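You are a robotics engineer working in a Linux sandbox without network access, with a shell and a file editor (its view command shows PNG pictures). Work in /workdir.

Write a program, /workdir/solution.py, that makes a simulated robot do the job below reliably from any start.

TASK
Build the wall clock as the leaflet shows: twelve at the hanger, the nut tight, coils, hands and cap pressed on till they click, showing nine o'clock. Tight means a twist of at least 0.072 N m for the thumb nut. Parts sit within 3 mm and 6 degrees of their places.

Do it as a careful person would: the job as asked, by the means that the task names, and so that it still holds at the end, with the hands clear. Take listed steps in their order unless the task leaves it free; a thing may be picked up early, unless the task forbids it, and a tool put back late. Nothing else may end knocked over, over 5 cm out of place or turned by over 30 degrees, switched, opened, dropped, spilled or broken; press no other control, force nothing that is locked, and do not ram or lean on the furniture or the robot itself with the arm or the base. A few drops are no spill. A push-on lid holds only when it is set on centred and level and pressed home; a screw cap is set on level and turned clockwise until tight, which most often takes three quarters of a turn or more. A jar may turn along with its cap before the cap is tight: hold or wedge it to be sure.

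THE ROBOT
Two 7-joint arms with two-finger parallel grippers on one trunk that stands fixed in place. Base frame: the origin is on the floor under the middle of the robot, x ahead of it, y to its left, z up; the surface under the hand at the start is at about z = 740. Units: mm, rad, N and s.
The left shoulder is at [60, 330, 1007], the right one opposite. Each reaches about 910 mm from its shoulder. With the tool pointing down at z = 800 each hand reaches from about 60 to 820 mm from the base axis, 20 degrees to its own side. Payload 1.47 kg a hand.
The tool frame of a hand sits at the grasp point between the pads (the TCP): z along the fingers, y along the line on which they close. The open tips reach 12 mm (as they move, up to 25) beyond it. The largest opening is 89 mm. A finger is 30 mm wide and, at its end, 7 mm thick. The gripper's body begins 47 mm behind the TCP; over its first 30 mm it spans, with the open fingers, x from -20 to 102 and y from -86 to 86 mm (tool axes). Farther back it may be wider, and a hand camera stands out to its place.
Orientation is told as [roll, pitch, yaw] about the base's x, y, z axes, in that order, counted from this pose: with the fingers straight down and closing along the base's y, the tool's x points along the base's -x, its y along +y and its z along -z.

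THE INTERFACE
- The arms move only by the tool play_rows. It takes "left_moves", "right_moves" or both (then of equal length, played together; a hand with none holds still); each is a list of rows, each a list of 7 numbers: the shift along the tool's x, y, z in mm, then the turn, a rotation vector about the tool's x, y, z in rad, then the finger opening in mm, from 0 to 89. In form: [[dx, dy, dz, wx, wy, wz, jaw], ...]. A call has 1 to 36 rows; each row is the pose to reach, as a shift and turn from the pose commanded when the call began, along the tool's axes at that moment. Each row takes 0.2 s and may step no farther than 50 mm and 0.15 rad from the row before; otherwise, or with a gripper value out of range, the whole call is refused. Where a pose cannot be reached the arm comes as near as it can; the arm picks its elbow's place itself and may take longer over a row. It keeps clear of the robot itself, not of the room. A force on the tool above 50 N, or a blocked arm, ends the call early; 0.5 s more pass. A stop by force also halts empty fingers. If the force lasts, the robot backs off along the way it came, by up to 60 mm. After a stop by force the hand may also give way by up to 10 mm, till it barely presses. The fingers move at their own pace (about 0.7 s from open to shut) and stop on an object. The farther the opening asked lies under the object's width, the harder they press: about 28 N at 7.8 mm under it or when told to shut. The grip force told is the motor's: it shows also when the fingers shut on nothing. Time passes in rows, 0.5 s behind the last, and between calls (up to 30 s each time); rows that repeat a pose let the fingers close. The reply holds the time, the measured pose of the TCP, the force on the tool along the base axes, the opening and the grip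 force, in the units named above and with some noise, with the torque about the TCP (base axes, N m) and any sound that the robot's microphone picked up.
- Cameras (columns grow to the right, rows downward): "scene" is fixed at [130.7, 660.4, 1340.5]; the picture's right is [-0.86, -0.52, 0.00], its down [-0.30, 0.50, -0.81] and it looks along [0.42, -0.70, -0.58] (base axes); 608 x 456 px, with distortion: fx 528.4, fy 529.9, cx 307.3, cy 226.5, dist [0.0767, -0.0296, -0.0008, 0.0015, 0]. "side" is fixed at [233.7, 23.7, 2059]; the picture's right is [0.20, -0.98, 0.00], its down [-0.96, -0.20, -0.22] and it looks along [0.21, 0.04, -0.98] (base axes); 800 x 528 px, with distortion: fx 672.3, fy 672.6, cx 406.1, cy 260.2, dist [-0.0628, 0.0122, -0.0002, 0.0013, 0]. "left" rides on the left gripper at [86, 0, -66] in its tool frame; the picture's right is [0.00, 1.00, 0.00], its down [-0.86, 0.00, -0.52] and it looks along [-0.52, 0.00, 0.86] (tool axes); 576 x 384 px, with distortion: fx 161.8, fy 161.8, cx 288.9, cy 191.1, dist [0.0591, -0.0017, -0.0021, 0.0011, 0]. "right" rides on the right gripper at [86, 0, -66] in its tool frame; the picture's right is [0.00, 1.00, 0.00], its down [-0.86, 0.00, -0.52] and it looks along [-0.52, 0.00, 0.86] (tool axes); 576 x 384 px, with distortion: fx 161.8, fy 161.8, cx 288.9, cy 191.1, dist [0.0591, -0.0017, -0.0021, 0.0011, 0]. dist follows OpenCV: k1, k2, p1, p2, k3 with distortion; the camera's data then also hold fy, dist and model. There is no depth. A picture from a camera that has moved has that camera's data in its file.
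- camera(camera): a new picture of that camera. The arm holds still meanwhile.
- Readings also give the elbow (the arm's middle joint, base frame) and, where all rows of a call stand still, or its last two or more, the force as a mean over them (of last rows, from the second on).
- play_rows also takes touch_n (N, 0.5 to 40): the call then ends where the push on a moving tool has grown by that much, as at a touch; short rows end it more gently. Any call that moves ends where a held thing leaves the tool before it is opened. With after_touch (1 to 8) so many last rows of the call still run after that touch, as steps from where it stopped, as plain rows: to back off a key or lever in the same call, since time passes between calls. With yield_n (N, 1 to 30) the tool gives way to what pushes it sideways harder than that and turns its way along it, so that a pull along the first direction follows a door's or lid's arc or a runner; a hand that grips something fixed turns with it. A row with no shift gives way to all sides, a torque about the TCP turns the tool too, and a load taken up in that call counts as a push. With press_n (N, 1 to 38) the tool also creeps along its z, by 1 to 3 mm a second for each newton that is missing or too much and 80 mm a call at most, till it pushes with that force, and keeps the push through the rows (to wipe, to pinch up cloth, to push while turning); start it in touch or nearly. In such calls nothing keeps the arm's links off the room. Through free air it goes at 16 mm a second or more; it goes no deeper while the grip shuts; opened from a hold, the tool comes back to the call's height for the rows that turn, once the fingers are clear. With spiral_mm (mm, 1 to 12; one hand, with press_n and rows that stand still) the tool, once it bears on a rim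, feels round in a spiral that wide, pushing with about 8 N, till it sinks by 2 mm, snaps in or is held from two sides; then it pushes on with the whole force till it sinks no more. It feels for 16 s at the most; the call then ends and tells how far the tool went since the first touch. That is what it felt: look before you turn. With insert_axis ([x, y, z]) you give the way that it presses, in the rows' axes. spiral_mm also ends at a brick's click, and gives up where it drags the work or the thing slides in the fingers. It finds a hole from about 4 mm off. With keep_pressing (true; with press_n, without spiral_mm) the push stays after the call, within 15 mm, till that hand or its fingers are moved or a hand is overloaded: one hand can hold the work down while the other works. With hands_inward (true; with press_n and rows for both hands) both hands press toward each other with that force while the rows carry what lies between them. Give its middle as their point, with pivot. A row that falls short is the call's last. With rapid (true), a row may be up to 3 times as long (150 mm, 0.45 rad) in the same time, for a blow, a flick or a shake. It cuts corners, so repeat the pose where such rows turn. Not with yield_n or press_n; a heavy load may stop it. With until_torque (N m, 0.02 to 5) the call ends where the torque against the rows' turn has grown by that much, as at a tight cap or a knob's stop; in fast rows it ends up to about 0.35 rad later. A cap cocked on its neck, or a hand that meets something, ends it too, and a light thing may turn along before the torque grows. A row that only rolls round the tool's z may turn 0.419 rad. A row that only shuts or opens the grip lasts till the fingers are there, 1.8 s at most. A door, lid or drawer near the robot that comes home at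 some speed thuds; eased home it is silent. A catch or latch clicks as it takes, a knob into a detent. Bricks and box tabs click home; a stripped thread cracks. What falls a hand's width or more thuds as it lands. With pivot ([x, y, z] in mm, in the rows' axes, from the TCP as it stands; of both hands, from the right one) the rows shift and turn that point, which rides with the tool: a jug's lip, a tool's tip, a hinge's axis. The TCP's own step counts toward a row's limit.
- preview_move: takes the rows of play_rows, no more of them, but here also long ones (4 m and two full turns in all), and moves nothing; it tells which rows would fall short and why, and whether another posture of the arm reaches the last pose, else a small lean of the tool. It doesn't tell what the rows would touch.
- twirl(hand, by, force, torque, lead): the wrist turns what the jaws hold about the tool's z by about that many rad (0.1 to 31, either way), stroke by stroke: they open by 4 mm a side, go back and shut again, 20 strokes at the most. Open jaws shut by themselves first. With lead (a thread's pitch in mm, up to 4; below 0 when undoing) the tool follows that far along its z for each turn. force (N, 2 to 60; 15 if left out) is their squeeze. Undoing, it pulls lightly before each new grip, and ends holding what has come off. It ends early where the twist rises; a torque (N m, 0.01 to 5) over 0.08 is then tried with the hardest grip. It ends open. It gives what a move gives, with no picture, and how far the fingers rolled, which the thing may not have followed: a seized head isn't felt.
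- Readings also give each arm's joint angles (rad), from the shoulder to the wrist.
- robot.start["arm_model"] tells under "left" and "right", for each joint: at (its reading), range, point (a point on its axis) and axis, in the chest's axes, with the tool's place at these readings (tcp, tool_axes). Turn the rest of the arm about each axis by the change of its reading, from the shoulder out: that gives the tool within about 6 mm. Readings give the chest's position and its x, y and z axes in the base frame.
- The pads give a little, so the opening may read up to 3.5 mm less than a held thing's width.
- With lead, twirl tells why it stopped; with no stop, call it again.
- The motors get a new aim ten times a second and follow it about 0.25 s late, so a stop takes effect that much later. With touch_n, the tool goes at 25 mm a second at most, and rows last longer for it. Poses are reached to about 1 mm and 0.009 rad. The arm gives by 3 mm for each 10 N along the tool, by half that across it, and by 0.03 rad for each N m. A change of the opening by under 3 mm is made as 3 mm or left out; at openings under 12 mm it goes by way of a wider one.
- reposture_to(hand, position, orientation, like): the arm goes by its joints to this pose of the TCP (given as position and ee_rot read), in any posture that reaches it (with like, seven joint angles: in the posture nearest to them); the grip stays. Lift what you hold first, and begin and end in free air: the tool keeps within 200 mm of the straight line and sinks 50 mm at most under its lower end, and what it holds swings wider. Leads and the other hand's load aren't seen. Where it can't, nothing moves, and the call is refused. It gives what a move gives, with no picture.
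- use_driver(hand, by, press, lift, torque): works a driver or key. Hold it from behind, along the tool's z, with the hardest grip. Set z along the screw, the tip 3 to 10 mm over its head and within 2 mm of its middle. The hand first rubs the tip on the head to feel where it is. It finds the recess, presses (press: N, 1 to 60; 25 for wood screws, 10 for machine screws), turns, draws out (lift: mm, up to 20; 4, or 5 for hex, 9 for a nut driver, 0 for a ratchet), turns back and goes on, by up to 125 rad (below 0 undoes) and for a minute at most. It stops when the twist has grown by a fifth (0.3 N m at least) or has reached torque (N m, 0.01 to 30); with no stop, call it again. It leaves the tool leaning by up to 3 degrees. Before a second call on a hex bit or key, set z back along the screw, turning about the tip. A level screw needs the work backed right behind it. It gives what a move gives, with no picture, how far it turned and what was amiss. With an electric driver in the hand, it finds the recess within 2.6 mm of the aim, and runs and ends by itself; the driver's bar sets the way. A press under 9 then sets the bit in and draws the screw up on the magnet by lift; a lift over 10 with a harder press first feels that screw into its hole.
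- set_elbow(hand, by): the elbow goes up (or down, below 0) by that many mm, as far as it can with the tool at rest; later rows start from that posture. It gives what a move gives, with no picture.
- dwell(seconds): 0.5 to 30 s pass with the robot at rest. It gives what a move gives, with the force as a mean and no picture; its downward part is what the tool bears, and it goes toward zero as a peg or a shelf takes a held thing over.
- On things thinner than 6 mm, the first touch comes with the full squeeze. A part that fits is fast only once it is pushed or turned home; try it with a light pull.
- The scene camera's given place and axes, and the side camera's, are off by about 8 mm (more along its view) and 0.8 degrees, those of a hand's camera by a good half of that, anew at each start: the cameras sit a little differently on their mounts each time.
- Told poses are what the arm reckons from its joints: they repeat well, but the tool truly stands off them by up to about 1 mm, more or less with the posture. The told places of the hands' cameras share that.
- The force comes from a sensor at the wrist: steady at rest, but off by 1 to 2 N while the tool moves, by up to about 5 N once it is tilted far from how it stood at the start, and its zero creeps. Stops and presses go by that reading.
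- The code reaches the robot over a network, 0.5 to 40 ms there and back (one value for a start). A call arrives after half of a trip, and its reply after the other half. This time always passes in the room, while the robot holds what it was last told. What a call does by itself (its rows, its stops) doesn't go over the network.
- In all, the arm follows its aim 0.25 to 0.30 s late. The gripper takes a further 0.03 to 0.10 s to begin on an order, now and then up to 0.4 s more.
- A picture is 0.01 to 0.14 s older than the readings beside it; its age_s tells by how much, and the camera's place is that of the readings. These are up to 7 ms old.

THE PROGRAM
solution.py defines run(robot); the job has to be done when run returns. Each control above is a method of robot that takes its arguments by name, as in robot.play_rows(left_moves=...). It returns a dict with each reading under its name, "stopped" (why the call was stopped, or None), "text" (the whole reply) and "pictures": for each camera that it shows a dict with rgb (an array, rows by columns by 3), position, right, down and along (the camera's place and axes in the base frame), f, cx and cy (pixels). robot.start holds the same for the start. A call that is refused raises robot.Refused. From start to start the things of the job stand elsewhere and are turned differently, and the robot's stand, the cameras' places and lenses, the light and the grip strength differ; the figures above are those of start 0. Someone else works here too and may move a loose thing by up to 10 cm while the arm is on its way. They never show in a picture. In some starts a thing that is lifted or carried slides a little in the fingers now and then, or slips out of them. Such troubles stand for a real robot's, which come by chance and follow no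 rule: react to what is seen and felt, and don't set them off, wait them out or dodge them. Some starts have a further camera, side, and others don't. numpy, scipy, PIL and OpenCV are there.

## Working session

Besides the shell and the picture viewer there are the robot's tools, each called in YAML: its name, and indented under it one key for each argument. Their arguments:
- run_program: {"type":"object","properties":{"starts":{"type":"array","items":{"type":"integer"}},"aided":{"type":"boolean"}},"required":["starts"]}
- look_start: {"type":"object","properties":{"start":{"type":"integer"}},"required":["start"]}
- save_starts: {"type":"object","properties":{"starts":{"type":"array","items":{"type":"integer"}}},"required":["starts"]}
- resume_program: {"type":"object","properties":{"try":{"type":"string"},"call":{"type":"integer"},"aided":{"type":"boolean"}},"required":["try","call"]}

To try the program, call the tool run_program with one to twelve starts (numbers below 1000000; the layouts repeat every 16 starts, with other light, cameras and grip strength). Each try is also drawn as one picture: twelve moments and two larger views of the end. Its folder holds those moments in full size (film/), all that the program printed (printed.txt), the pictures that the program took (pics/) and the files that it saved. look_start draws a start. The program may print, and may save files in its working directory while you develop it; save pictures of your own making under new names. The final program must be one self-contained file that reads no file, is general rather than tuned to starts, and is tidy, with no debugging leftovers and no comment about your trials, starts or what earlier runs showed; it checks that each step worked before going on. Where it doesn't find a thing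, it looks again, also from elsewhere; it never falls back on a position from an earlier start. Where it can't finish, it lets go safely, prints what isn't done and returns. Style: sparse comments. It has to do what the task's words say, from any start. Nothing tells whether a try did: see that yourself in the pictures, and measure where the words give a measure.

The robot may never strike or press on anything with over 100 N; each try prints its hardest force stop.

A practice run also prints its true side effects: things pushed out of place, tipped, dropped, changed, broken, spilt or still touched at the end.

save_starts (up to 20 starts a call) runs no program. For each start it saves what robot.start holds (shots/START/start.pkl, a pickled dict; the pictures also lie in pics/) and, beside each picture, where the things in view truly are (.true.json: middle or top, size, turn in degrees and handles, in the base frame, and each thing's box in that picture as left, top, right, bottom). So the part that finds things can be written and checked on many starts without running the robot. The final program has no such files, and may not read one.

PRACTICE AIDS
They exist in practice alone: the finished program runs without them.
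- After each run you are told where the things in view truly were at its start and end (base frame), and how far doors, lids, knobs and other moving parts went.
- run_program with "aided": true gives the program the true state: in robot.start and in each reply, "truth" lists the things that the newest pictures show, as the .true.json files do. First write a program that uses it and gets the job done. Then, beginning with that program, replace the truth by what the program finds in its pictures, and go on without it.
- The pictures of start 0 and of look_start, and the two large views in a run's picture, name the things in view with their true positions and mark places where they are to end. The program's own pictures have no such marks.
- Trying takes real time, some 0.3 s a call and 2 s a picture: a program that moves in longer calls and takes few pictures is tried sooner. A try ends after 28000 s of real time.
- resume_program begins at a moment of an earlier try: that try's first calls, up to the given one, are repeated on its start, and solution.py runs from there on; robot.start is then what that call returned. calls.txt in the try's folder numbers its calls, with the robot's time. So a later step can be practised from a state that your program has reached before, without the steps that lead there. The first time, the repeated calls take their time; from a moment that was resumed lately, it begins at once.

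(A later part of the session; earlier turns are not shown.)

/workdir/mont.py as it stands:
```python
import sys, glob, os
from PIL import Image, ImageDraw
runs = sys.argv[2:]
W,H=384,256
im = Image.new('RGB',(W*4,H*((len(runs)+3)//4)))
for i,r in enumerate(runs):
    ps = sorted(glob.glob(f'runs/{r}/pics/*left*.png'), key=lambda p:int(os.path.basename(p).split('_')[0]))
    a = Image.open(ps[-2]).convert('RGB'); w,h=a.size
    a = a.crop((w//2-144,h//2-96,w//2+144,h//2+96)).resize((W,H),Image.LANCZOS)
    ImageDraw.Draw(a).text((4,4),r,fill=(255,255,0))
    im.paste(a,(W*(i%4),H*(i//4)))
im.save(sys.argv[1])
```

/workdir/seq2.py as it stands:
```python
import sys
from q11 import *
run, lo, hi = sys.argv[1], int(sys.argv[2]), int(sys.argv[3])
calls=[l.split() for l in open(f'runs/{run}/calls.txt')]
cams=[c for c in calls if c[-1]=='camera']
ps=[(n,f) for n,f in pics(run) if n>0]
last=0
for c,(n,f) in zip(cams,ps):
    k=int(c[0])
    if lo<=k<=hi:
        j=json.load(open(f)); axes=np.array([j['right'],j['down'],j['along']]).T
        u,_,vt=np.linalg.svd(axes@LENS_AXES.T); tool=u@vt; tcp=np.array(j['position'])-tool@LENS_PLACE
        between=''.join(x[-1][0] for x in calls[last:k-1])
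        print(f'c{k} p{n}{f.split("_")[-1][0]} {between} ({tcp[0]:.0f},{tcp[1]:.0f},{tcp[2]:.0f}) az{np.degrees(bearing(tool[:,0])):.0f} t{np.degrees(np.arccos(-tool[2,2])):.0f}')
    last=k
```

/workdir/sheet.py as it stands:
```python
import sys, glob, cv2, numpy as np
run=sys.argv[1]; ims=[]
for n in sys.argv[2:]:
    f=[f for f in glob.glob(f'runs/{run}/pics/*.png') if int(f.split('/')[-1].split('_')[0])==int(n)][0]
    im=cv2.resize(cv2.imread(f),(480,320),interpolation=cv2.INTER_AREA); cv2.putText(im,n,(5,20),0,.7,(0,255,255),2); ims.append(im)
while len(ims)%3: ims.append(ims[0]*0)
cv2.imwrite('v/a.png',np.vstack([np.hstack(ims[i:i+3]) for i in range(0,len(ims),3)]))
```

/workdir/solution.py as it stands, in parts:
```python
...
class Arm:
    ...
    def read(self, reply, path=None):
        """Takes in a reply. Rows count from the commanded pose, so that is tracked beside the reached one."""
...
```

run_program:
  starts: [10012,10013,10014,10015,10016,10017,10018,10019,10020,10021,10022,10023]

```text
start 10012: the program ran to its end; ended at 1568 s after 602 calls; force stops 0; side effects: none; picture: runs/076_start10012/film.png
truly, at the start (base frame, mm): clock movement middle [775.0, 119.0, 776.0], turned -2.0 degrees; pink clock face middle [643.0, 285.0, 768.0], turned -140.0 degrees; hour coil middle [509.0, -17.0, 760.0], turned -67.0 degrees; hour coil middle [504.0, -93.0, 760.0], turned -172.0 degrees; hour coil middle [574.0, -15.0, 760.0], turned -100.0 degrees; hour coil middle [593.0, -95.0, 760.0], turned -90.0 degrees; thumb nut middle [576.0, -183.0, 756.0], turned -27.0 degrees; hour hand middle [638.0, -103.0, 755.0], turned 77.0 degrees; minute hand middle [752.0, -169.0, 755.0], turned -6.0 degrees; pearl cap middle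 [554.0, -148.0, 758.0], turned 115.0 degrees; clock case middle [621.0, 90.0, 769.0], turned -90.0 degrees
truly, at the end (base frame, mm): clock movement middle [599.0, 93.0, 785.0], turned -91.0 degrees; pink clock face middle [607.0, 92.0, 782.0], turned -91.0 degrees; hour coil middle [608.0, 152.0, 788.0], turned 67.0 degrees; hour coil middle [668.0, 91.0, 788.0], turned -115.0 degrees; hour coil middle [548.0, 93.0, 788.0], turned 51.0 degrees; hour coil middle [607.0, 32.0, 788.0], turned -135.0 degrees; thumb nut middle [607.0, 92.0, 784.0], turned -79.0 degrees; hour hand middle [608.0, 105.0, 793.0], turned -91.0 degrees; minute hand middle [627.0, 92.0, 801.0], turned -91.0 degrees; pearl cap middle [607.0, 92.0, 810.0], turned 81.0 degrees
Once more, as the coil has slid in the fingers
The clock is built.

start 10013: the program ran to its end; ended at 1243 s after 493 calls; force stops 0; side effects: none; picture: runs/076_start10013/film.png
truly, at the start (base frame, mm): clock movement middle [719.0, 104.0, 776.0], turned -16.0 degrees; pink clock face middle [593.0, 335.0, 768.0], turned -140.0 degrees; hour coil middle [395.0, 30.0, 748.0], turned 113.0 degrees; hour coil middle [440.0, -67.0, 753.0], turned -89.0 degrees; hour coil middle [543.0, 15.0, 760.0], turned -90.0 degrees; hour coil middle [543.0, -45.0, 760.0], turned -90.0 degrees; thumb nut middle [543.0, -105.0, 756.0], turned -90.0 degrees; hour hand middle [588.0, -7.0, 755.0], turned -135.0 degrees; minute hand middle [663.0, -96.0, 755.0], turned -159.0 degrees; pearl cap middle [476.0, -154.0, 746.0], turned -106.0 degrees; clock case middle [571.0, 140.0, 769.0], turned -90.0 degrees; green work board middle [593.0, 140.0, 757.0], turned -90.0 degrees
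truly, at the end (base frame, mm): clock movement middle [548.0, 141.0, 785.0], turned -90.0 degrees; pink clock face middle [556.0, 141.0, 782.0], turned -90.0 degrees; hour coil middle [556.0, 80.0, 788.0], turned 68.0 degrees; hour coil middle [496.0, 141.0, 788.0], turned -87.0 degrees; hour coil middle [616.0, 140.0, 788.0], turned -67.0 degrees; hour coil middle [557.0, 200.0, 788.0], turned 45.0 degrees; thumb nut middle [556.0, 141.0, 784.0], turned -75.0 degrees; hour hand middle [556.0, 153.0, 793.0], turned -91.0 degrees; minute hand middle [576.0, 141.0, 801.0], turned -91.0 degrees; pearl cap middle [556.0, 141.0, 810.0], turned 148.0 degrees; clock case middle [569.0, 140.0, 769.0], turned -90.0 degrees
The clock is built.

start 10014: the program ran to its end; ended at 1561 s after 618 calls; force stops 0; side effects: none; picture: runs/076_start10014/film.png
truly, at the start (base frame, mm): clock movement middle [772.0, -14.0, 776.0], turned -9.0 degrees; pink clock face middle [643.0, 335.0, 768.0], turned -140.0 degrees; hour coil middle [538.0, 15.0, 760.0], turned -90.0 degrees; hour coil middle [552.0, -33.0, 760.0], turned 8.0 degrees; hour coil middle [593.0, 15.0, 760.0], turned -90.0 degrees; hour coil middle [593.0, -45.0, 760.0], turned -90.0 degrees; thumb nut middle [577.0, -85.0, 756.0], turned -78.0 degrees; hour hand middle [711.0, -51.0, 755.0], turned 70.0 degrees; minute hand middle [669.0, -148.0, 752.0], turned 26.0 degrees; pearl cap middle [490.0, -113.0, 746.0], turned -67.0 degrees; clock case middle [621.0, 140.0, 769.0], turned -90.0 degrees; green work board middle [643.0, 140.0, 757.0], turned -90.0 degrees
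truly, at the end (base frame, mm): clock movement middle [598.0, 141.0, 785.0], turned -91.0 degrees; pink clock face middle [605.0, 140.0, 782.0], turned -90.0 degrees; hour coil middle [666.0, 140.0, 788.0], turned -67.0 degrees; hour coil middle [606.0, 80.0, 788.0], turned -77.0 degrees; hour coil middle [606.0, 200.0, 788.0], turned 22.0 degrees; hour coil middle [546.0, 140.0, 788.0], turned 111.0 degrees; thumb nut middle [606.0, 140.0, 784.0], turned -65.0 degrees; hour hand middle [607.0, 153.0, 793.0], turned -94.0 degrees; minute hand middle [626.0, 141.0, 801.0], turned -89.0 degrees; pearl cap middle [606.0, 140.0, 810.0], turned -83.0 degrees
The clock is built.

start 10015: the program ran to its end; ended at 2063 s after 784 calls; force stops 0; side effects: none; picture: runs/076_start10015/film.png
truly, at the start (base frame, mm): clock movement middle [656.0, -66.0, 776.0], turned 106.0 degrees; pink clock face middle [593.0, 335.0, 768.0], turned -140.0 degrees; hour coil middle [488.0, 15.0, 760.0], turned -90.0 degrees; hour coil middle [458.0, -27.0, 760.0], turned 101.0 degrees; hour coil middle [543.0, 15.0, 760.0], turned -90.0 degrees; hour coil middle [513.0, -45.0, 760.0], turned -120.0 degrees; thumb nut middle [543.0, -105.0, 756.0], turned -90.0 degrees; hour hand middle [587.0, -31.0, 755.0], turned -48.0 degrees; minute hand middle [665.0, -147.0, 745.0], turned -98.0 degrees; pearl cap middle [465.0, -81.0, 758.0], turned -56.0 degrees; clock case middle [571.0, 140.0, 769.0], turned -90.0 degrees; green work board middle [593.0, 140.0, 757.0], turned -90.0 degrees
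truly, at the end (base frame, mm): clock movement middle [549.0, 142.0, 785.0], turned -91.0 degrees; pink clock face middle [557.0, 142.0, 782.0], turned -90.0 degrees; hour coil middle [618.0, 141.0, 788.0], turned -22.0 degrees; hour coil middle [498.0, 142.0, 788.0], turned -26.0 degrees; hour coil middle [558.0, 201.0, 788.0], turned 23.0 degrees; hour coil middle [557.0, 81.0, 788.0], turned -159.0 degrees; thumb nut middle [557.0, 142.0, 784.0], turned -178.0 degrees; hour hand middle [557.0, 155.0, 793.0], turned -89.0 degrees; minute hand middle [577.0, 142.0, 801.0], turned -90.0 degrees; pearl cap middle [557.0, 142.0, 810.0], turned -21.0 degrees; clock case middle [571.0, 141.0, 769.0], turned -91.0 degrees
Once more, as the nut slipped in the fingers
Once more, as the nut slipped in the fingers
Once more, as the grip missed the minute hand
Once more, as the grip missed the minute hand
Once more, as something is in the way of the fingers at the minute hand
Once more, as something is in the way of the fingers at the minute hand
Once more, as something is in the way of the fingers at the minute hand
Once more, as something is in the way of the fingers at the minute hand
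The clock is built.

start 10016: the program ran to its end; ended at 1679 s after 661 calls; force stops 0; side effects: none; picture: runs/076_start10016/film.png
truly, at the start (base frame, mm): clock movement middle [706.0, -112.0, 776.0], turned 91.0 degrees; pink clock face middle [593.0, 285.0, 768.0], turned -140.0 degrees; hour coil middle [438.0, 20.0, 748.0], turned -64.0 degrees; hour coil middle [426.0, -100.0, 747.0], turned -155.0 degrees; hour coil middle [543.0, -35.0, 760.0], turned -90.0 degrees; hour coil middle [543.0, -95.0, 760.0], turned -90.0 degrees; thumb nut middle [519.0, -138.0, 756.0], turned 101.0 degrees; hour hand middle [610.0, -72.0, 755.0], turned -98.0 degrees; minute hand middle [638.0, -193.0, 755.0], turned -141.0 degrees; pearl cap middle [361.0, -47.0, 746.0], turned -148.0 degrees; clock case middle [571.0, 90.0, 769.0], turned -90.0 degrees; green work board middle [593.0, 90.0, 757.0], turned -90.0 degrees
truly, at the end (base frame, mm): clock movement middle [548.0, 91.0, 785.0], turned -90.0 degrees; pink clock face middle [556.0, 91.0, 782.0], turned -90.0 degrees; hour coil middle [557.0, 151.0, 788.0], turned 38.0 degrees; hour coil middle [557.0, 31.0, 788.0], turned 77.0 degrees; hour coil middle [617.0, 91.0, 788.0], turned -67.0 degrees; hour coil middle [497.0, 91.0, 788.0], turned 134.0 degrees; thumb nut middle [556.0, 91.0, 784.0], turned 102.0 degrees; hour hand middle [557.0, 104.0, 793.0], turned -92.0 degrees; minute hand middle [576.0, 91.0, 801.0], turned -91.0 degrees; pearl cap middle [556.0, 91.0, 810.0], turned -140.0 degrees
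The clock is built.

start 10017: the program ran to its end; ended at 1645 s after 631 calls; force stops 0; side effects: none; picture: runs/076_start10017/film.png
truly, at the start (base frame, mm): clock movement middle [664.0, -41.0, 776.0], turned -80.0 degrees; pink clock face middle [593.0, 335.0, 768.0], turned -140.0 degrees; hour coil middle [431.0, 25.0, 748.0], turned 21.0 degrees; hour coil middle [407.0, -21.0, 748.0], turned -117.0 degrees; hour coil middle [535.0, 25.0, 760.0], turned -141.0 degrees; hour coil middle [543.0, -45.0, 760.0], turned -90.0 degrees; thumb nut middle [504.0, -164.0, 744.0], turned -23.0 degrees; hour hand middle [587.0, -19.0, 755.0], turned 127.0 degrees; minute hand middle [674.0, -150.0, 751.0], turned -51.0 degrees; pearl cap middle [455.0, -81.0, 758.0], turned 63.0 degrees; clock case middle [571.0, 140.0, 769.0], turned -90.0 degrees; green work board middle [593.0, 140.0, 757.0], turned -90.0 degrees
truly, at the end (base frame, mm): clock movement middle [549.0, 141.0, 785.0], turned -91.0 degrees; pink clock face middle [557.0, 141.0, 782.0], turned -90.0 degrees; hour coil middle [497.0, 141.0, 788.0], turned -123.0 degrees; hour coil middle [557.0, 81.0, 788.0], turned -157.0 degrees; hour coil middle [557.0, 201.0, 788.0], turned -26.0 degrees; hour coil middle [617.0, 140.0, 788.0], turned -45.0 degrees; thumb nut middle [557.0, 141.0, 784.0], turned -35.0 degrees; hour hand middle [557.0, 153.0, 793.0], turned -92.0 degrees; minute hand middle [577.0, 140.0, 801.0], turned -92.0 degrees; pearl cap middle [557.0, 141.0, 810.0], turned 94.0 degrees; clock case middle [570.0, 141.0, 769.0], turned -90.0 degrees
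Once more, as the nut slides over the thread, so it is upside down
Once more, as the hour hand slipped in the fingers
Once more, as the minute hand slipped in the fingers
The clock is built.

start 10018: the program ran to its end; ended at 1692 s after 653 calls; force stops 0; side effects: none; picture: runs/076_start10018/film.png
truly, at the start (base frame, mm): clock movement middle [707.0, -38.0, 776.0], turned 69.0 degrees; pink clock face middle [593.0, 285.0, 768.0], turned -140.0 degrees; hour coil middle [488.0, -35.0, 760.0], turned -90.0 degrees; hour coil middle [458.0, -90.0, 760.0], turned 149.0 degrees; hour coil middle [543.0, -35.0, 760.0], turned -90.0 degrees; hour coil middle [543.0, -95.0, 760.0], turned -90.0 degrees; thumb nut middle [543.0, -155.0, 756.0], turned -90.0 degrees; hour hand middle [669.0, -134.0, 755.0], turned 19.0 degrees; minute hand middle [587.0, -193.0, 754.0], turned -15.0 degrees; pearl cap middle [441.0, -169.0, 746.0], turned 109.0 degrees; clock case middle [571.0, 90.0, 769.0], turned -90.0 degrees; green work board middle [593.0, 90.0, 757.0], turned -90.0 degrees
truly, at the end (base frame, mm): clock movement middle [550.0, 91.0, 785.0], turned -91.0 degrees; pink clock face middle [557.0, 91.0, 782.0], turned -91.0 degrees; hour coil middle [618.0, 90.0, 788.0], turned -46.0 degrees; hour coil middle [557.0, 31.0, 788.0], turned 93.0 degrees; hour coil middle [558.0, 151.0, 788.0], turned 22.0 degrees; hour coil middle [498.0, 92.0, 788.0], turned 143.0 degrees; thumb nut middle [558.0, 91.0, 784.0], turned -86.0 degrees; hour hand middle [558.0, 104.0, 793.0], turned -91.0 degrees; minute hand middle [578.0, 91.0, 801.0], turned -91.0 degrees; pearl cap middle [558.0, 91.0, 810.0], turned -12.0 degrees
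Once more, as the coil slipped in the fingers
The clock is built.

start 10019: the program ran to its end; ended at 1644 s after 625 calls; force stops 0; side effects: none; picture: runs/076_start10019/film.png
truly, at the start (base frame, mm): clock movement middle [817.0, 176.0, 776.0], turned -86.0 degrees; pink clock face middle [693.0, 335.0, 768.0], turned -140.0 degrees; hour coil middle [525.0, 58.0, 748.0], turned 79.0 degrees; hour coil middle [532.0, -9.0, 747.0], turned -73.0 degrees; hour coil middle [632.0, 11.0, 760.0], turned -135.0 degrees; hour coil middle [643.0, -45.0, 760.0], turned -90.0 degrees; thumb nut middle [643.0, -105.0, 756.0], turned -90.0 degrees; hour hand middle [697.0, -7.0, 755.0], turned -92.0 degrees; minute hand middle [741.0, -123.0, 755.0], turned -68.0 degrees; pearl cap middle [427.0, -25.0, 746.0], turned 21.0 degrees; clock case middle [671.0, 140.0, 769.0], turned -90.0 degrees; green work board middle [693.0, 140.0, 757.0], turned -90.0 degrees
truly, at the end (base frame, mm): clock movement middle [648.0, 141.0, 785.0], turned -91.0 degrees; pink clock face middle [656.0, 141.0, 782.0], turned -90.0 degrees; hour coil middle [716.0, 140.0, 788.0], turned 112.0 degrees; hour coil middle [656.0, 80.0, 788.0], turned 21.0 degrees; hour coil middle [656.0, 200.0, 788.0], turned -22.0 degrees; hour coil middle [596.0, 141.0, 788.0], turned 112.0 degrees; thumb nut middle [656.0, 141.0, 784.0], turned -145.0 degrees; hour hand middle [656.0, 153.0, 793.0], turned -90.0 degrees; minute hand middle [676.0, 140.0, 801.0], turned -92.0 degrees; pearl cap middle [656.0, 141.0, 810.0], turned 52.0 degrees
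Once more, as the minute hand slipped in the fingers
The clock is built.

start 10020: the program ran to its end; ended at 1496 s after 581 calls; force stops 0; side effects: none; picture: runs/076_start10020/film.png
truly, at the start (base frame, mm): clock movement middle [714.0, -14.0, 776.0], turned -5.0 degrees; pink clock face middle [593.0, 335.0, 768.0], turned -140.0 degrees; hour coil middle [420.0, -5.0, 748.0], turned -25.0 degrees; hour coil middle [409.0, -71.0, 748.0], turned -153.0 degrees; hour coil middle [543.0, 15.0, 760.0], turned -90.0 degrees; hour coil middle [543.0, -45.0, 760.0], turned -90.0 degrees; thumb nut middle [543.0, -105.0, 756.0], turned -90.0 degrees; hour hand middle [610.0, -22.0, 755.0], turned -98.0 degrees; minute hand middle [665.0, -101.0, 755.0], turned -43.0 degrees; pearl cap middle [523.0, -155.0, 746.0], turned 96.0 degrees; clock case middle [571.0, 140.0, 769.0], turned -90.0 degrees; green work board middle [593.0, 140.0, 757.0], turned -90.0 degrees
truly, at the end (base frame, mm): clock movement middle [548.0, 141.0, 785.0], turned -91.0 degrees; pink clock face middle [556.0, 142.0, 782.0], turned -90.0 degrees; hour coil middle [556.0, 81.0, 788.0], turned -68.0 degrees; hour coil middle [496.0, 141.0, 788.0], turned 78.0 degrees; hour coil middle [557.0, 201.0, 788.0], turned 23.0 degrees; hour coil middle [616.0, 140.0, 788.0], turned -47.0 degrees; thumb nut middle [556.0, 141.0, 784.0], turned -76.0 degrees; hour hand middle [556.0, 153.0, 793.0], turned -89.0 degrees; minute hand middle [576.0, 141.0, 801.0], turned -90.0 degrees; pearl cap middle [556.0, 141.0, 810.0], turned 9.0 degrees; clock case middle [569.0, 141.0, 769.0], turned -90.0 degrees
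The clock is built.

start 10021: the program ran to its end; ended at 1533 s after 583 calls; force stops 0; side effects: none; picture: runs/076_start10021/film.png
truly, at the start (base frame, mm): clock movement middle [760.0, -33.0, 776.0], turned 41.0 degrees; pink clock face middle [643.0, 335.0, 768.0], turned -140.0 degrees; hour coil middle [470.0, 106.0, 748.0], turned 8.0 degrees; hour coil middle [473.0, -34.0, 748.0], turned 92.0 degrees; hour coil middle [593.0, 15.0, 760.0], turned -90.0 degrees; hour coil middle [561.0, -37.0, 760.0], turned -33.0 degrees; thumb nut middle [593.0, -105.0, 756.0], turned -90.0 degrees; hour hand middle [660.0, -22.0, 755.0], turned -98.0 degrees; minute hand middle [660.0, -93.0, 755.0], turned 50.0 degrees; pearl cap middle [507.0, -99.0, 758.0], turned 28.0 degrees; clock case middle [621.0, 140.0, 769.0], turned -90.0 degrees; green work board middle [643.0, 140.0, 757.0], turned -90.0 degrees
truly, at the end (base frame, mm): clock movement middle [599.0, 141.0, 785.0], turned -91.0 degrees; pink clock face middle [607.0, 141.0, 782.0], turned -90.0 degrees; hour coil middle [667.0, 141.0, 788.0], turned 34.0 degrees; hour coil middle [607.0, 81.0, 788.0], turned 47.0 degrees; hour coil middle [608.0, 201.0, 788.0], turned 22.0 degrees; hour coil middle [547.0, 141.0, 788.0], turned 175.0 degrees; thumb nut middle [607.0, 141.0, 784.0], turned -73.0 degrees; hour hand middle [607.0, 154.0, 793.0], turned -88.0 degrees; minute hand middle [627.0, 141.0, 801.0], turned -90.0 degrees; pearl cap middle [607.0, 141.0, 810.0], turned 57.0 degrees
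Once more, as the coil slipped in the fingers
Once more, as the hour hand has slid in the fingers
The clock is built.

start 10022: the program ran to its end; ended at 1547 s after 574 calls; force stops 0; side effects: none; picture: runs/076_start10022/film.png
truly, at the start (base frame, mm): clock movement middle [717.0, -24.0, 776.0], turned 175.0 degrees; pink clock face middle [643.0, 335.0, 768.0], turned -140.0 degrees; hour coil middle [478.0, 85.0, 748.0], turned 75.0 degrees; hour coil middle [517.0, -16.0, 760.0], turned 160.0 degrees; hour coil middle [563.0, 20.0, 760.0], turned -180.0 degrees; hour coil middle [593.0, -45.0, 760.0], turned -90.0 degrees; thumb nut middle [593.0, -105.0, 756.0], turned -90.0 degrees; hour hand middle [660.0, -22.0, 755.0], turned -98.0 degrees; minute hand middle [636.0, -101.0, 755.0], turned -149.0 degrees; pearl cap middle [552.0, -164.0, 746.0], turned -73.0 degrees; clock case middle [621.0, 140.0, 769.0], turned -90.0 degrees; green work board middle [643.0, 140.0, 757.0], turned -90.0 degrees
truly, at the end (base frame, mm): clock movement middle [598.0, 141.0, 785.0], turned -91.0 degrees; pink clock face middle [605.0, 141.0, 782.0], turned -90.0 degrees; hour coil middle [605.0, 80.0, 788.0], turned 23.0 degrees; hour coil middle [666.0, 140.0, 788.0], turned -164.0 degrees; hour coil middle [546.0, 141.0, 788.0], turned 23.0 degrees; hour coil middle [606.0, 200.0, 788.0], turned 22.0 degrees; thumb nut middle [606.0, 141.0, 784.0], turned -118.0 degrees; hour hand middle [606.0, 153.0, 793.0], turned -91.0 degrees; minute hand middle [626.0, 140.0, 801.0], turned -90.0 degrees; pearl cap middle [606.0, 141.0, 810.0], turned -1.0 degrees
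Once more, as the hour hand has slid in the fingers
Once more, as the minute hand has slid in the fingers
The clock is built.

start 10023: the program ran to its end; ended at 1449 s after 569 calls; force stops 0; side effects: none; picture: runs/076_start10023/film.png
truly, at the start (base frame, mm): clock movement middle [765.0, 51.0, 776.0], turned 176.0 degrees; pink clock face middle [643.0, 335.0, 768.0], turned -140.0 degrees; hour coil middle [490.0, 94.0, 752.0], turned 118.0 degrees; hour coil middle [476.0, -33.0, 748.0], turned -98.0 degrees; hour coil middle [574.0, 31.0, 760.0], turned 173.0 degrees; hour coil middle [584.0, -11.0, 760.0], turned -67.0 degrees; thumb nut middle [584.0, -130.0, 756.0], turned 29.0 degrees; hour hand middle [632.0, -32.0, 755.0], turned -172.0 degrees; minute hand middle [642.0, -106.0, 755.0], turned -41.0 degrees; pearl cap middle [380.0, -70.0, 746.0], turned 10.0 degrees; clock case middle [621.0, 140.0, 769.0], turned -90.0 degrees; green work board middle [643.0, 140.0, 757.0], turned -90.0 degrees
truly, at the end (base frame, mm): clock movement middle [598.0, 141.0, 785.0], turned -90.0 degrees; pink clock face middle [606.0, 141.0, 782.0], turned -90.0 degrees; hour coil middle [606.0, 201.0, 788.0], turned 22.0 degrees; hour coil middle [546.0, 140.0, 788.0], turned 96.0 degrees; hour coil middle [666.0, 141.0, 788.0], turned 158.0 degrees; hour coil middle [607.0, 81.0, 788.0], turned -112.0 degrees; thumb nut middle [606.0, 141.0, 784.0], turned 29.0 degrees; hour hand middle [606.0, 154.0, 793.0], turned -90.0 degrees; minute hand middle [626.0, 142.0, 801.0], turned -89.0 degrees; pearl cap middle [606.0, 141.0, 810.0], turned 51.0 degrees
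The clock is built.
```

```bash
cd /workdir && python3 mont.py v/ends076.png $(ls runs | grep '^076_'); python3 seq2.py 076_start10015 520 720 | awk '{printf "%s %s %s %s %s %s|", $1,$2,$(NF-2),$(NF-1),$NF, (NF>5?length($3):0)}' | cut -c1-3000
```

```text
c520 p577l (563,115,845) az99 t25 7|c522 p579l (532,152,844) az-21 t25 1|c526 p583l (581,161,844) az-141 t25 3|c530 p587r (640,-161,810) az-118 t12 3|c532 p589r (663,-155,810) az-28 t12 1|c534 p591r (661,-181,791) az77 t25 1|c538 p596r (632,-193,796) az122 t12 3|c540 p598r (688,-150,790) az-3 t1 1|c546 p604l (564,115,845) az99 t25 5|c548 p606l (533,152,845) az-21 t25 1|c552 p610l (581,160,845) az-141 t25 3|c556 p614r (644,-163,810) az-118 t12 3|c558 p616r (666,-156,810) az-28 t12 1|c560 p618r (665,-183,790) az77 t25 1|c564 p622r (635,-195,795) az122 t12 3|c566 p625r (694,-150,790) az-3 t0 1|c572 p631l (563,114,845) az99 t25 5|c574 p633l (531,152,845) az-21 t25 1|c578 p637l (580,161,845) az-140 t25 3|c582 p641r (644,-163,810) az-118 t12 3|c584 p643r (666,-156,810) az-28 t12 1|c586 p645r (665,-182,790) az77 t25 1|c590 p649r (636,-195,796) az122 t12 3|c596 p656r (634,-199,790) az-120 t0 5|c598 p658r (617,-212,795) az0 t12 1|c600 p660r (634,-197,790) az60 t25 1|c602 p662r (655,-209,790) az135 t25 1|c608 p668l (666,-167,794) az149 t16 5|c613 p673l (564,113,844) az100 t25 4|c615 p675l (532,152,844) az-21 t25 1|c617 p677l (581,160,844) az-141 t25 1|c621 p682r (662,-130,790) az-118 t25 3|c623 p684r (624,-142,791) az-28 t25 1|c625 p686r (636,-178,791) az62 t25 1|c627 p688r (672,-167,790) az152 t25 1|c634 p695l (649,-156,794) az148 t15 6|c639 p700l (564,115,845) az100 t25 4|c641 p702l (532,153,844) az-21 t25 1|c643 p704l (580,161,845) az-141 t25 1|c648 p710r (662,-129,791) az-118 t25 4|c650 p712r (625,-141,791) az-28 t25 1|c652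 p714r (636,-178,791) az62 t25 1|c654 p716r (673,-165,790) az152 t25 1|c661 p723l (660,-163,794) az149 t15 6|c674 p736l (532,-126,803) az92 t25 12|c676 p738l (503,-100,803) az3 t25 1|c680 p743l (557,-73,803) az-102 t25 3|c682 p745l (559,-97,803) az-177 t25 1|c685 p748l (552,-72,802) az52 t0 2|c697 p760l (580,-103,803) az110 t25 11|c699 p762l (523,-84,803) az5 t25 1|c703 p766l (547,-53,803) az-85 t25 3|c705 p768l (579,-79,803) az-175 t25 1|c708 p771l (535,-100,803) az50 t0 2|c713 p777l (559,143,843) az-0 t0 4|
```

View /workdir/v/ends076.png

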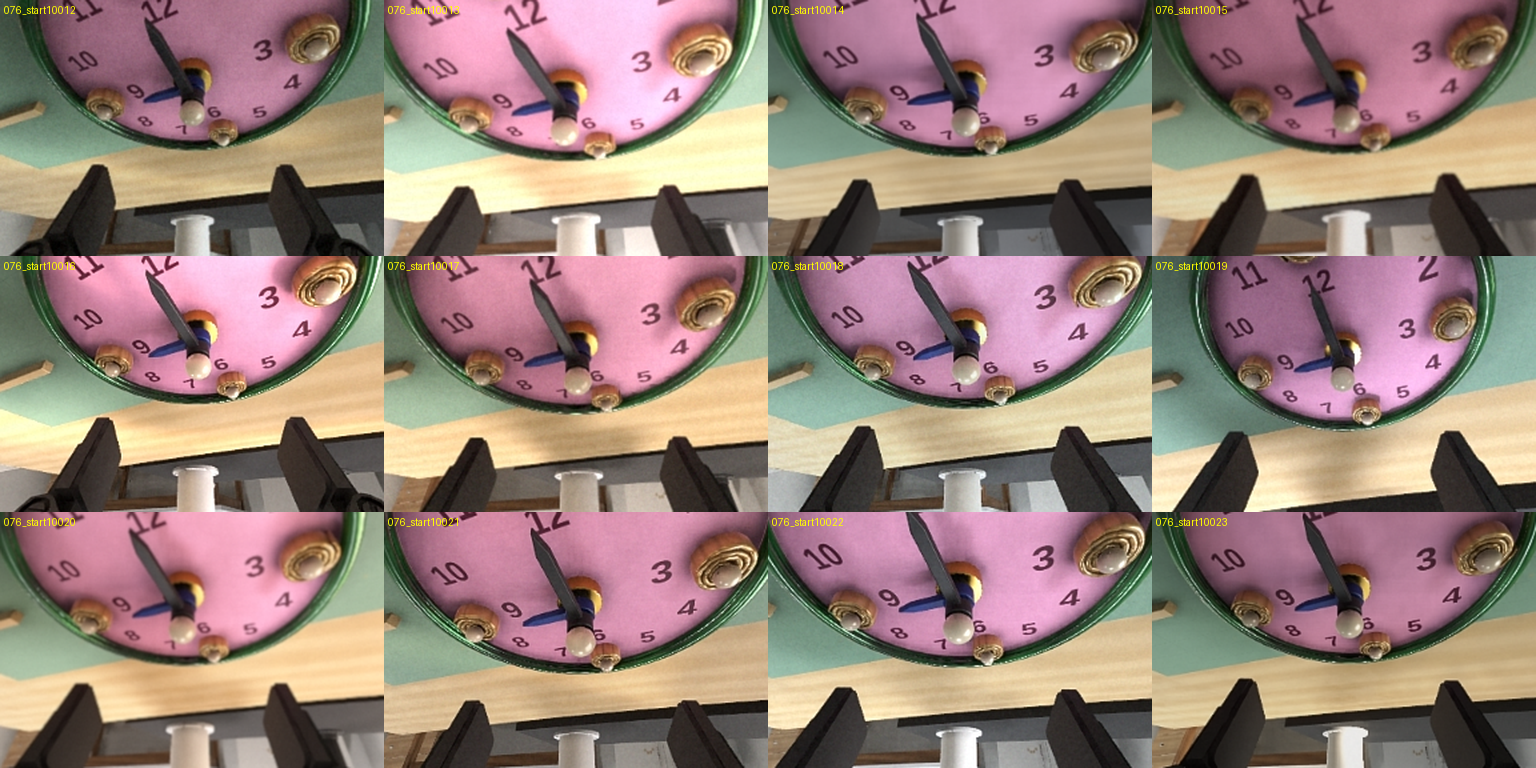

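```bash
cd /workdir && python3 sheet.py 076_start10015 598 625 668 695 723 748
```

```text
(no output)
```

View /workdir/v/a.png

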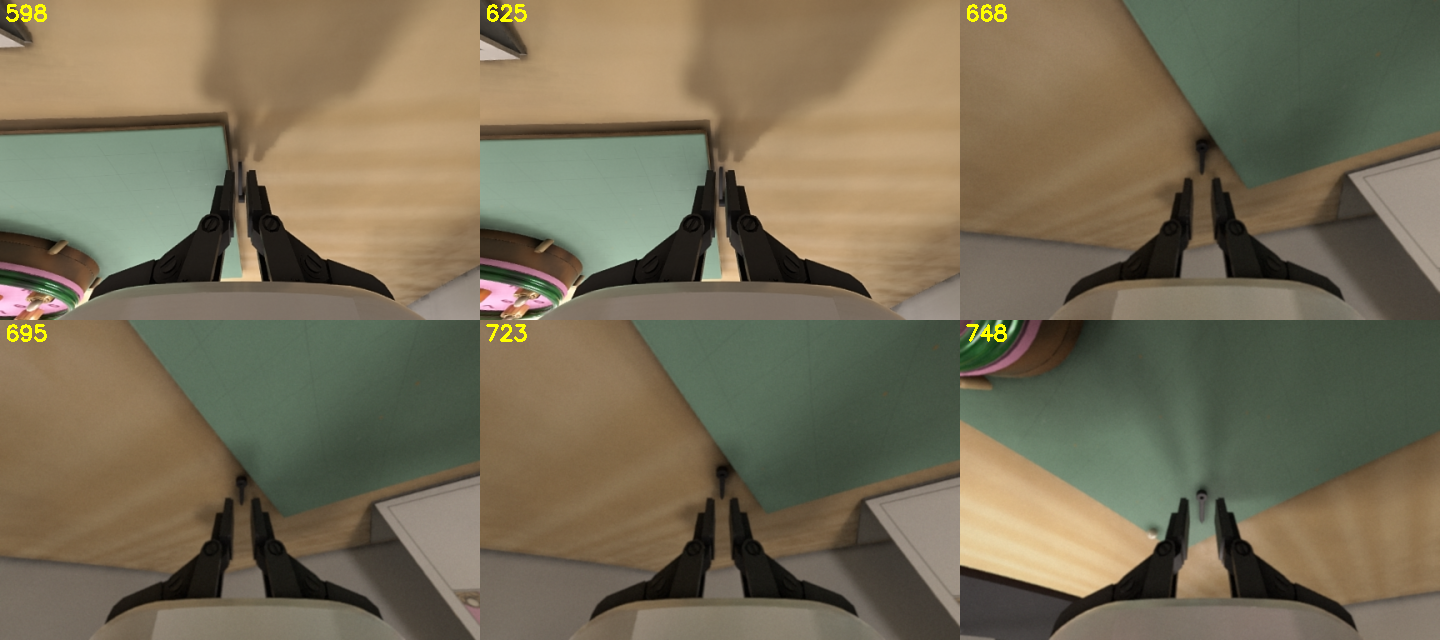

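```bash
cd /workdir && md5sum solution.py bak_final/solution_075.py; grep -n "^import\|^from" solution.py; grep -n "open(\|pickle\|truth\|imwrite\|\.save(" solution.py; grep -n "print(" solution.py; grep -n "#" solution.py | cut -c1-140; grep -n -i "start [0-9]\|trial\|earlier run\|debug\|todo" solution.py; python3 - <<'E'
import ast,re
s=open('/workdir/solution.py').read(); t=ast.parse(s)
names=[n.name for n in ast.walk(t) if isinstance(n,(ast.FunctionDef,ast.ClassDef))]+[x.id for n in t.body if isinstance(n,ast.Assign) for tg in n.targets for x in ast.walk(tg) if isinstance(x,ast.Name)]
print('unused:',[n for n in set(names) if len(re.findall(r'\b'+n+r'\b',s))<2 and n!='run'])
E
```

```text
469bc36096f18acff567af4327a1101a  solution.py
469bc36096f18acff567af4327a1101a  bak_final/solution_075.py
6:import contextlib
7:import itertools
8:import math
9:from functools import cached_property, lru_cache
11:import cv2
12:import numpy as np
13:from scipy import ndimage
14:from scipy.optimize import least_squares
15:from scipy.spatial.transform import Rotation
1944:                print("Once more, as", trouble)
1969:        print("The clock is built.")
1971:        print(f"Stopped, as {reason}. Not done:", ", ".join(step[0] for step in steps))
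262:# Each part stands on its own z = 0; its x points to twelve, or along a clock hand.
475:# How far the tool may lean, in degrees; the right arm has a wall beside it.
695:# Darkness, least warmth, contrast 5 to 10 mm out, and darkness of the middle.
1057:# The width between the pads, the point of the part that lies between them, and how far the tips reach below it.
1063:# Where there is no room for those: the coil's pearl, and a clock hand's pointer.
1446:# Over the face's underside: where a part's foot ends, and how much higher it may stand once it has found its post.
1448:# For a push with the finger tips: their opening, and the height of the part.
unused: []
```

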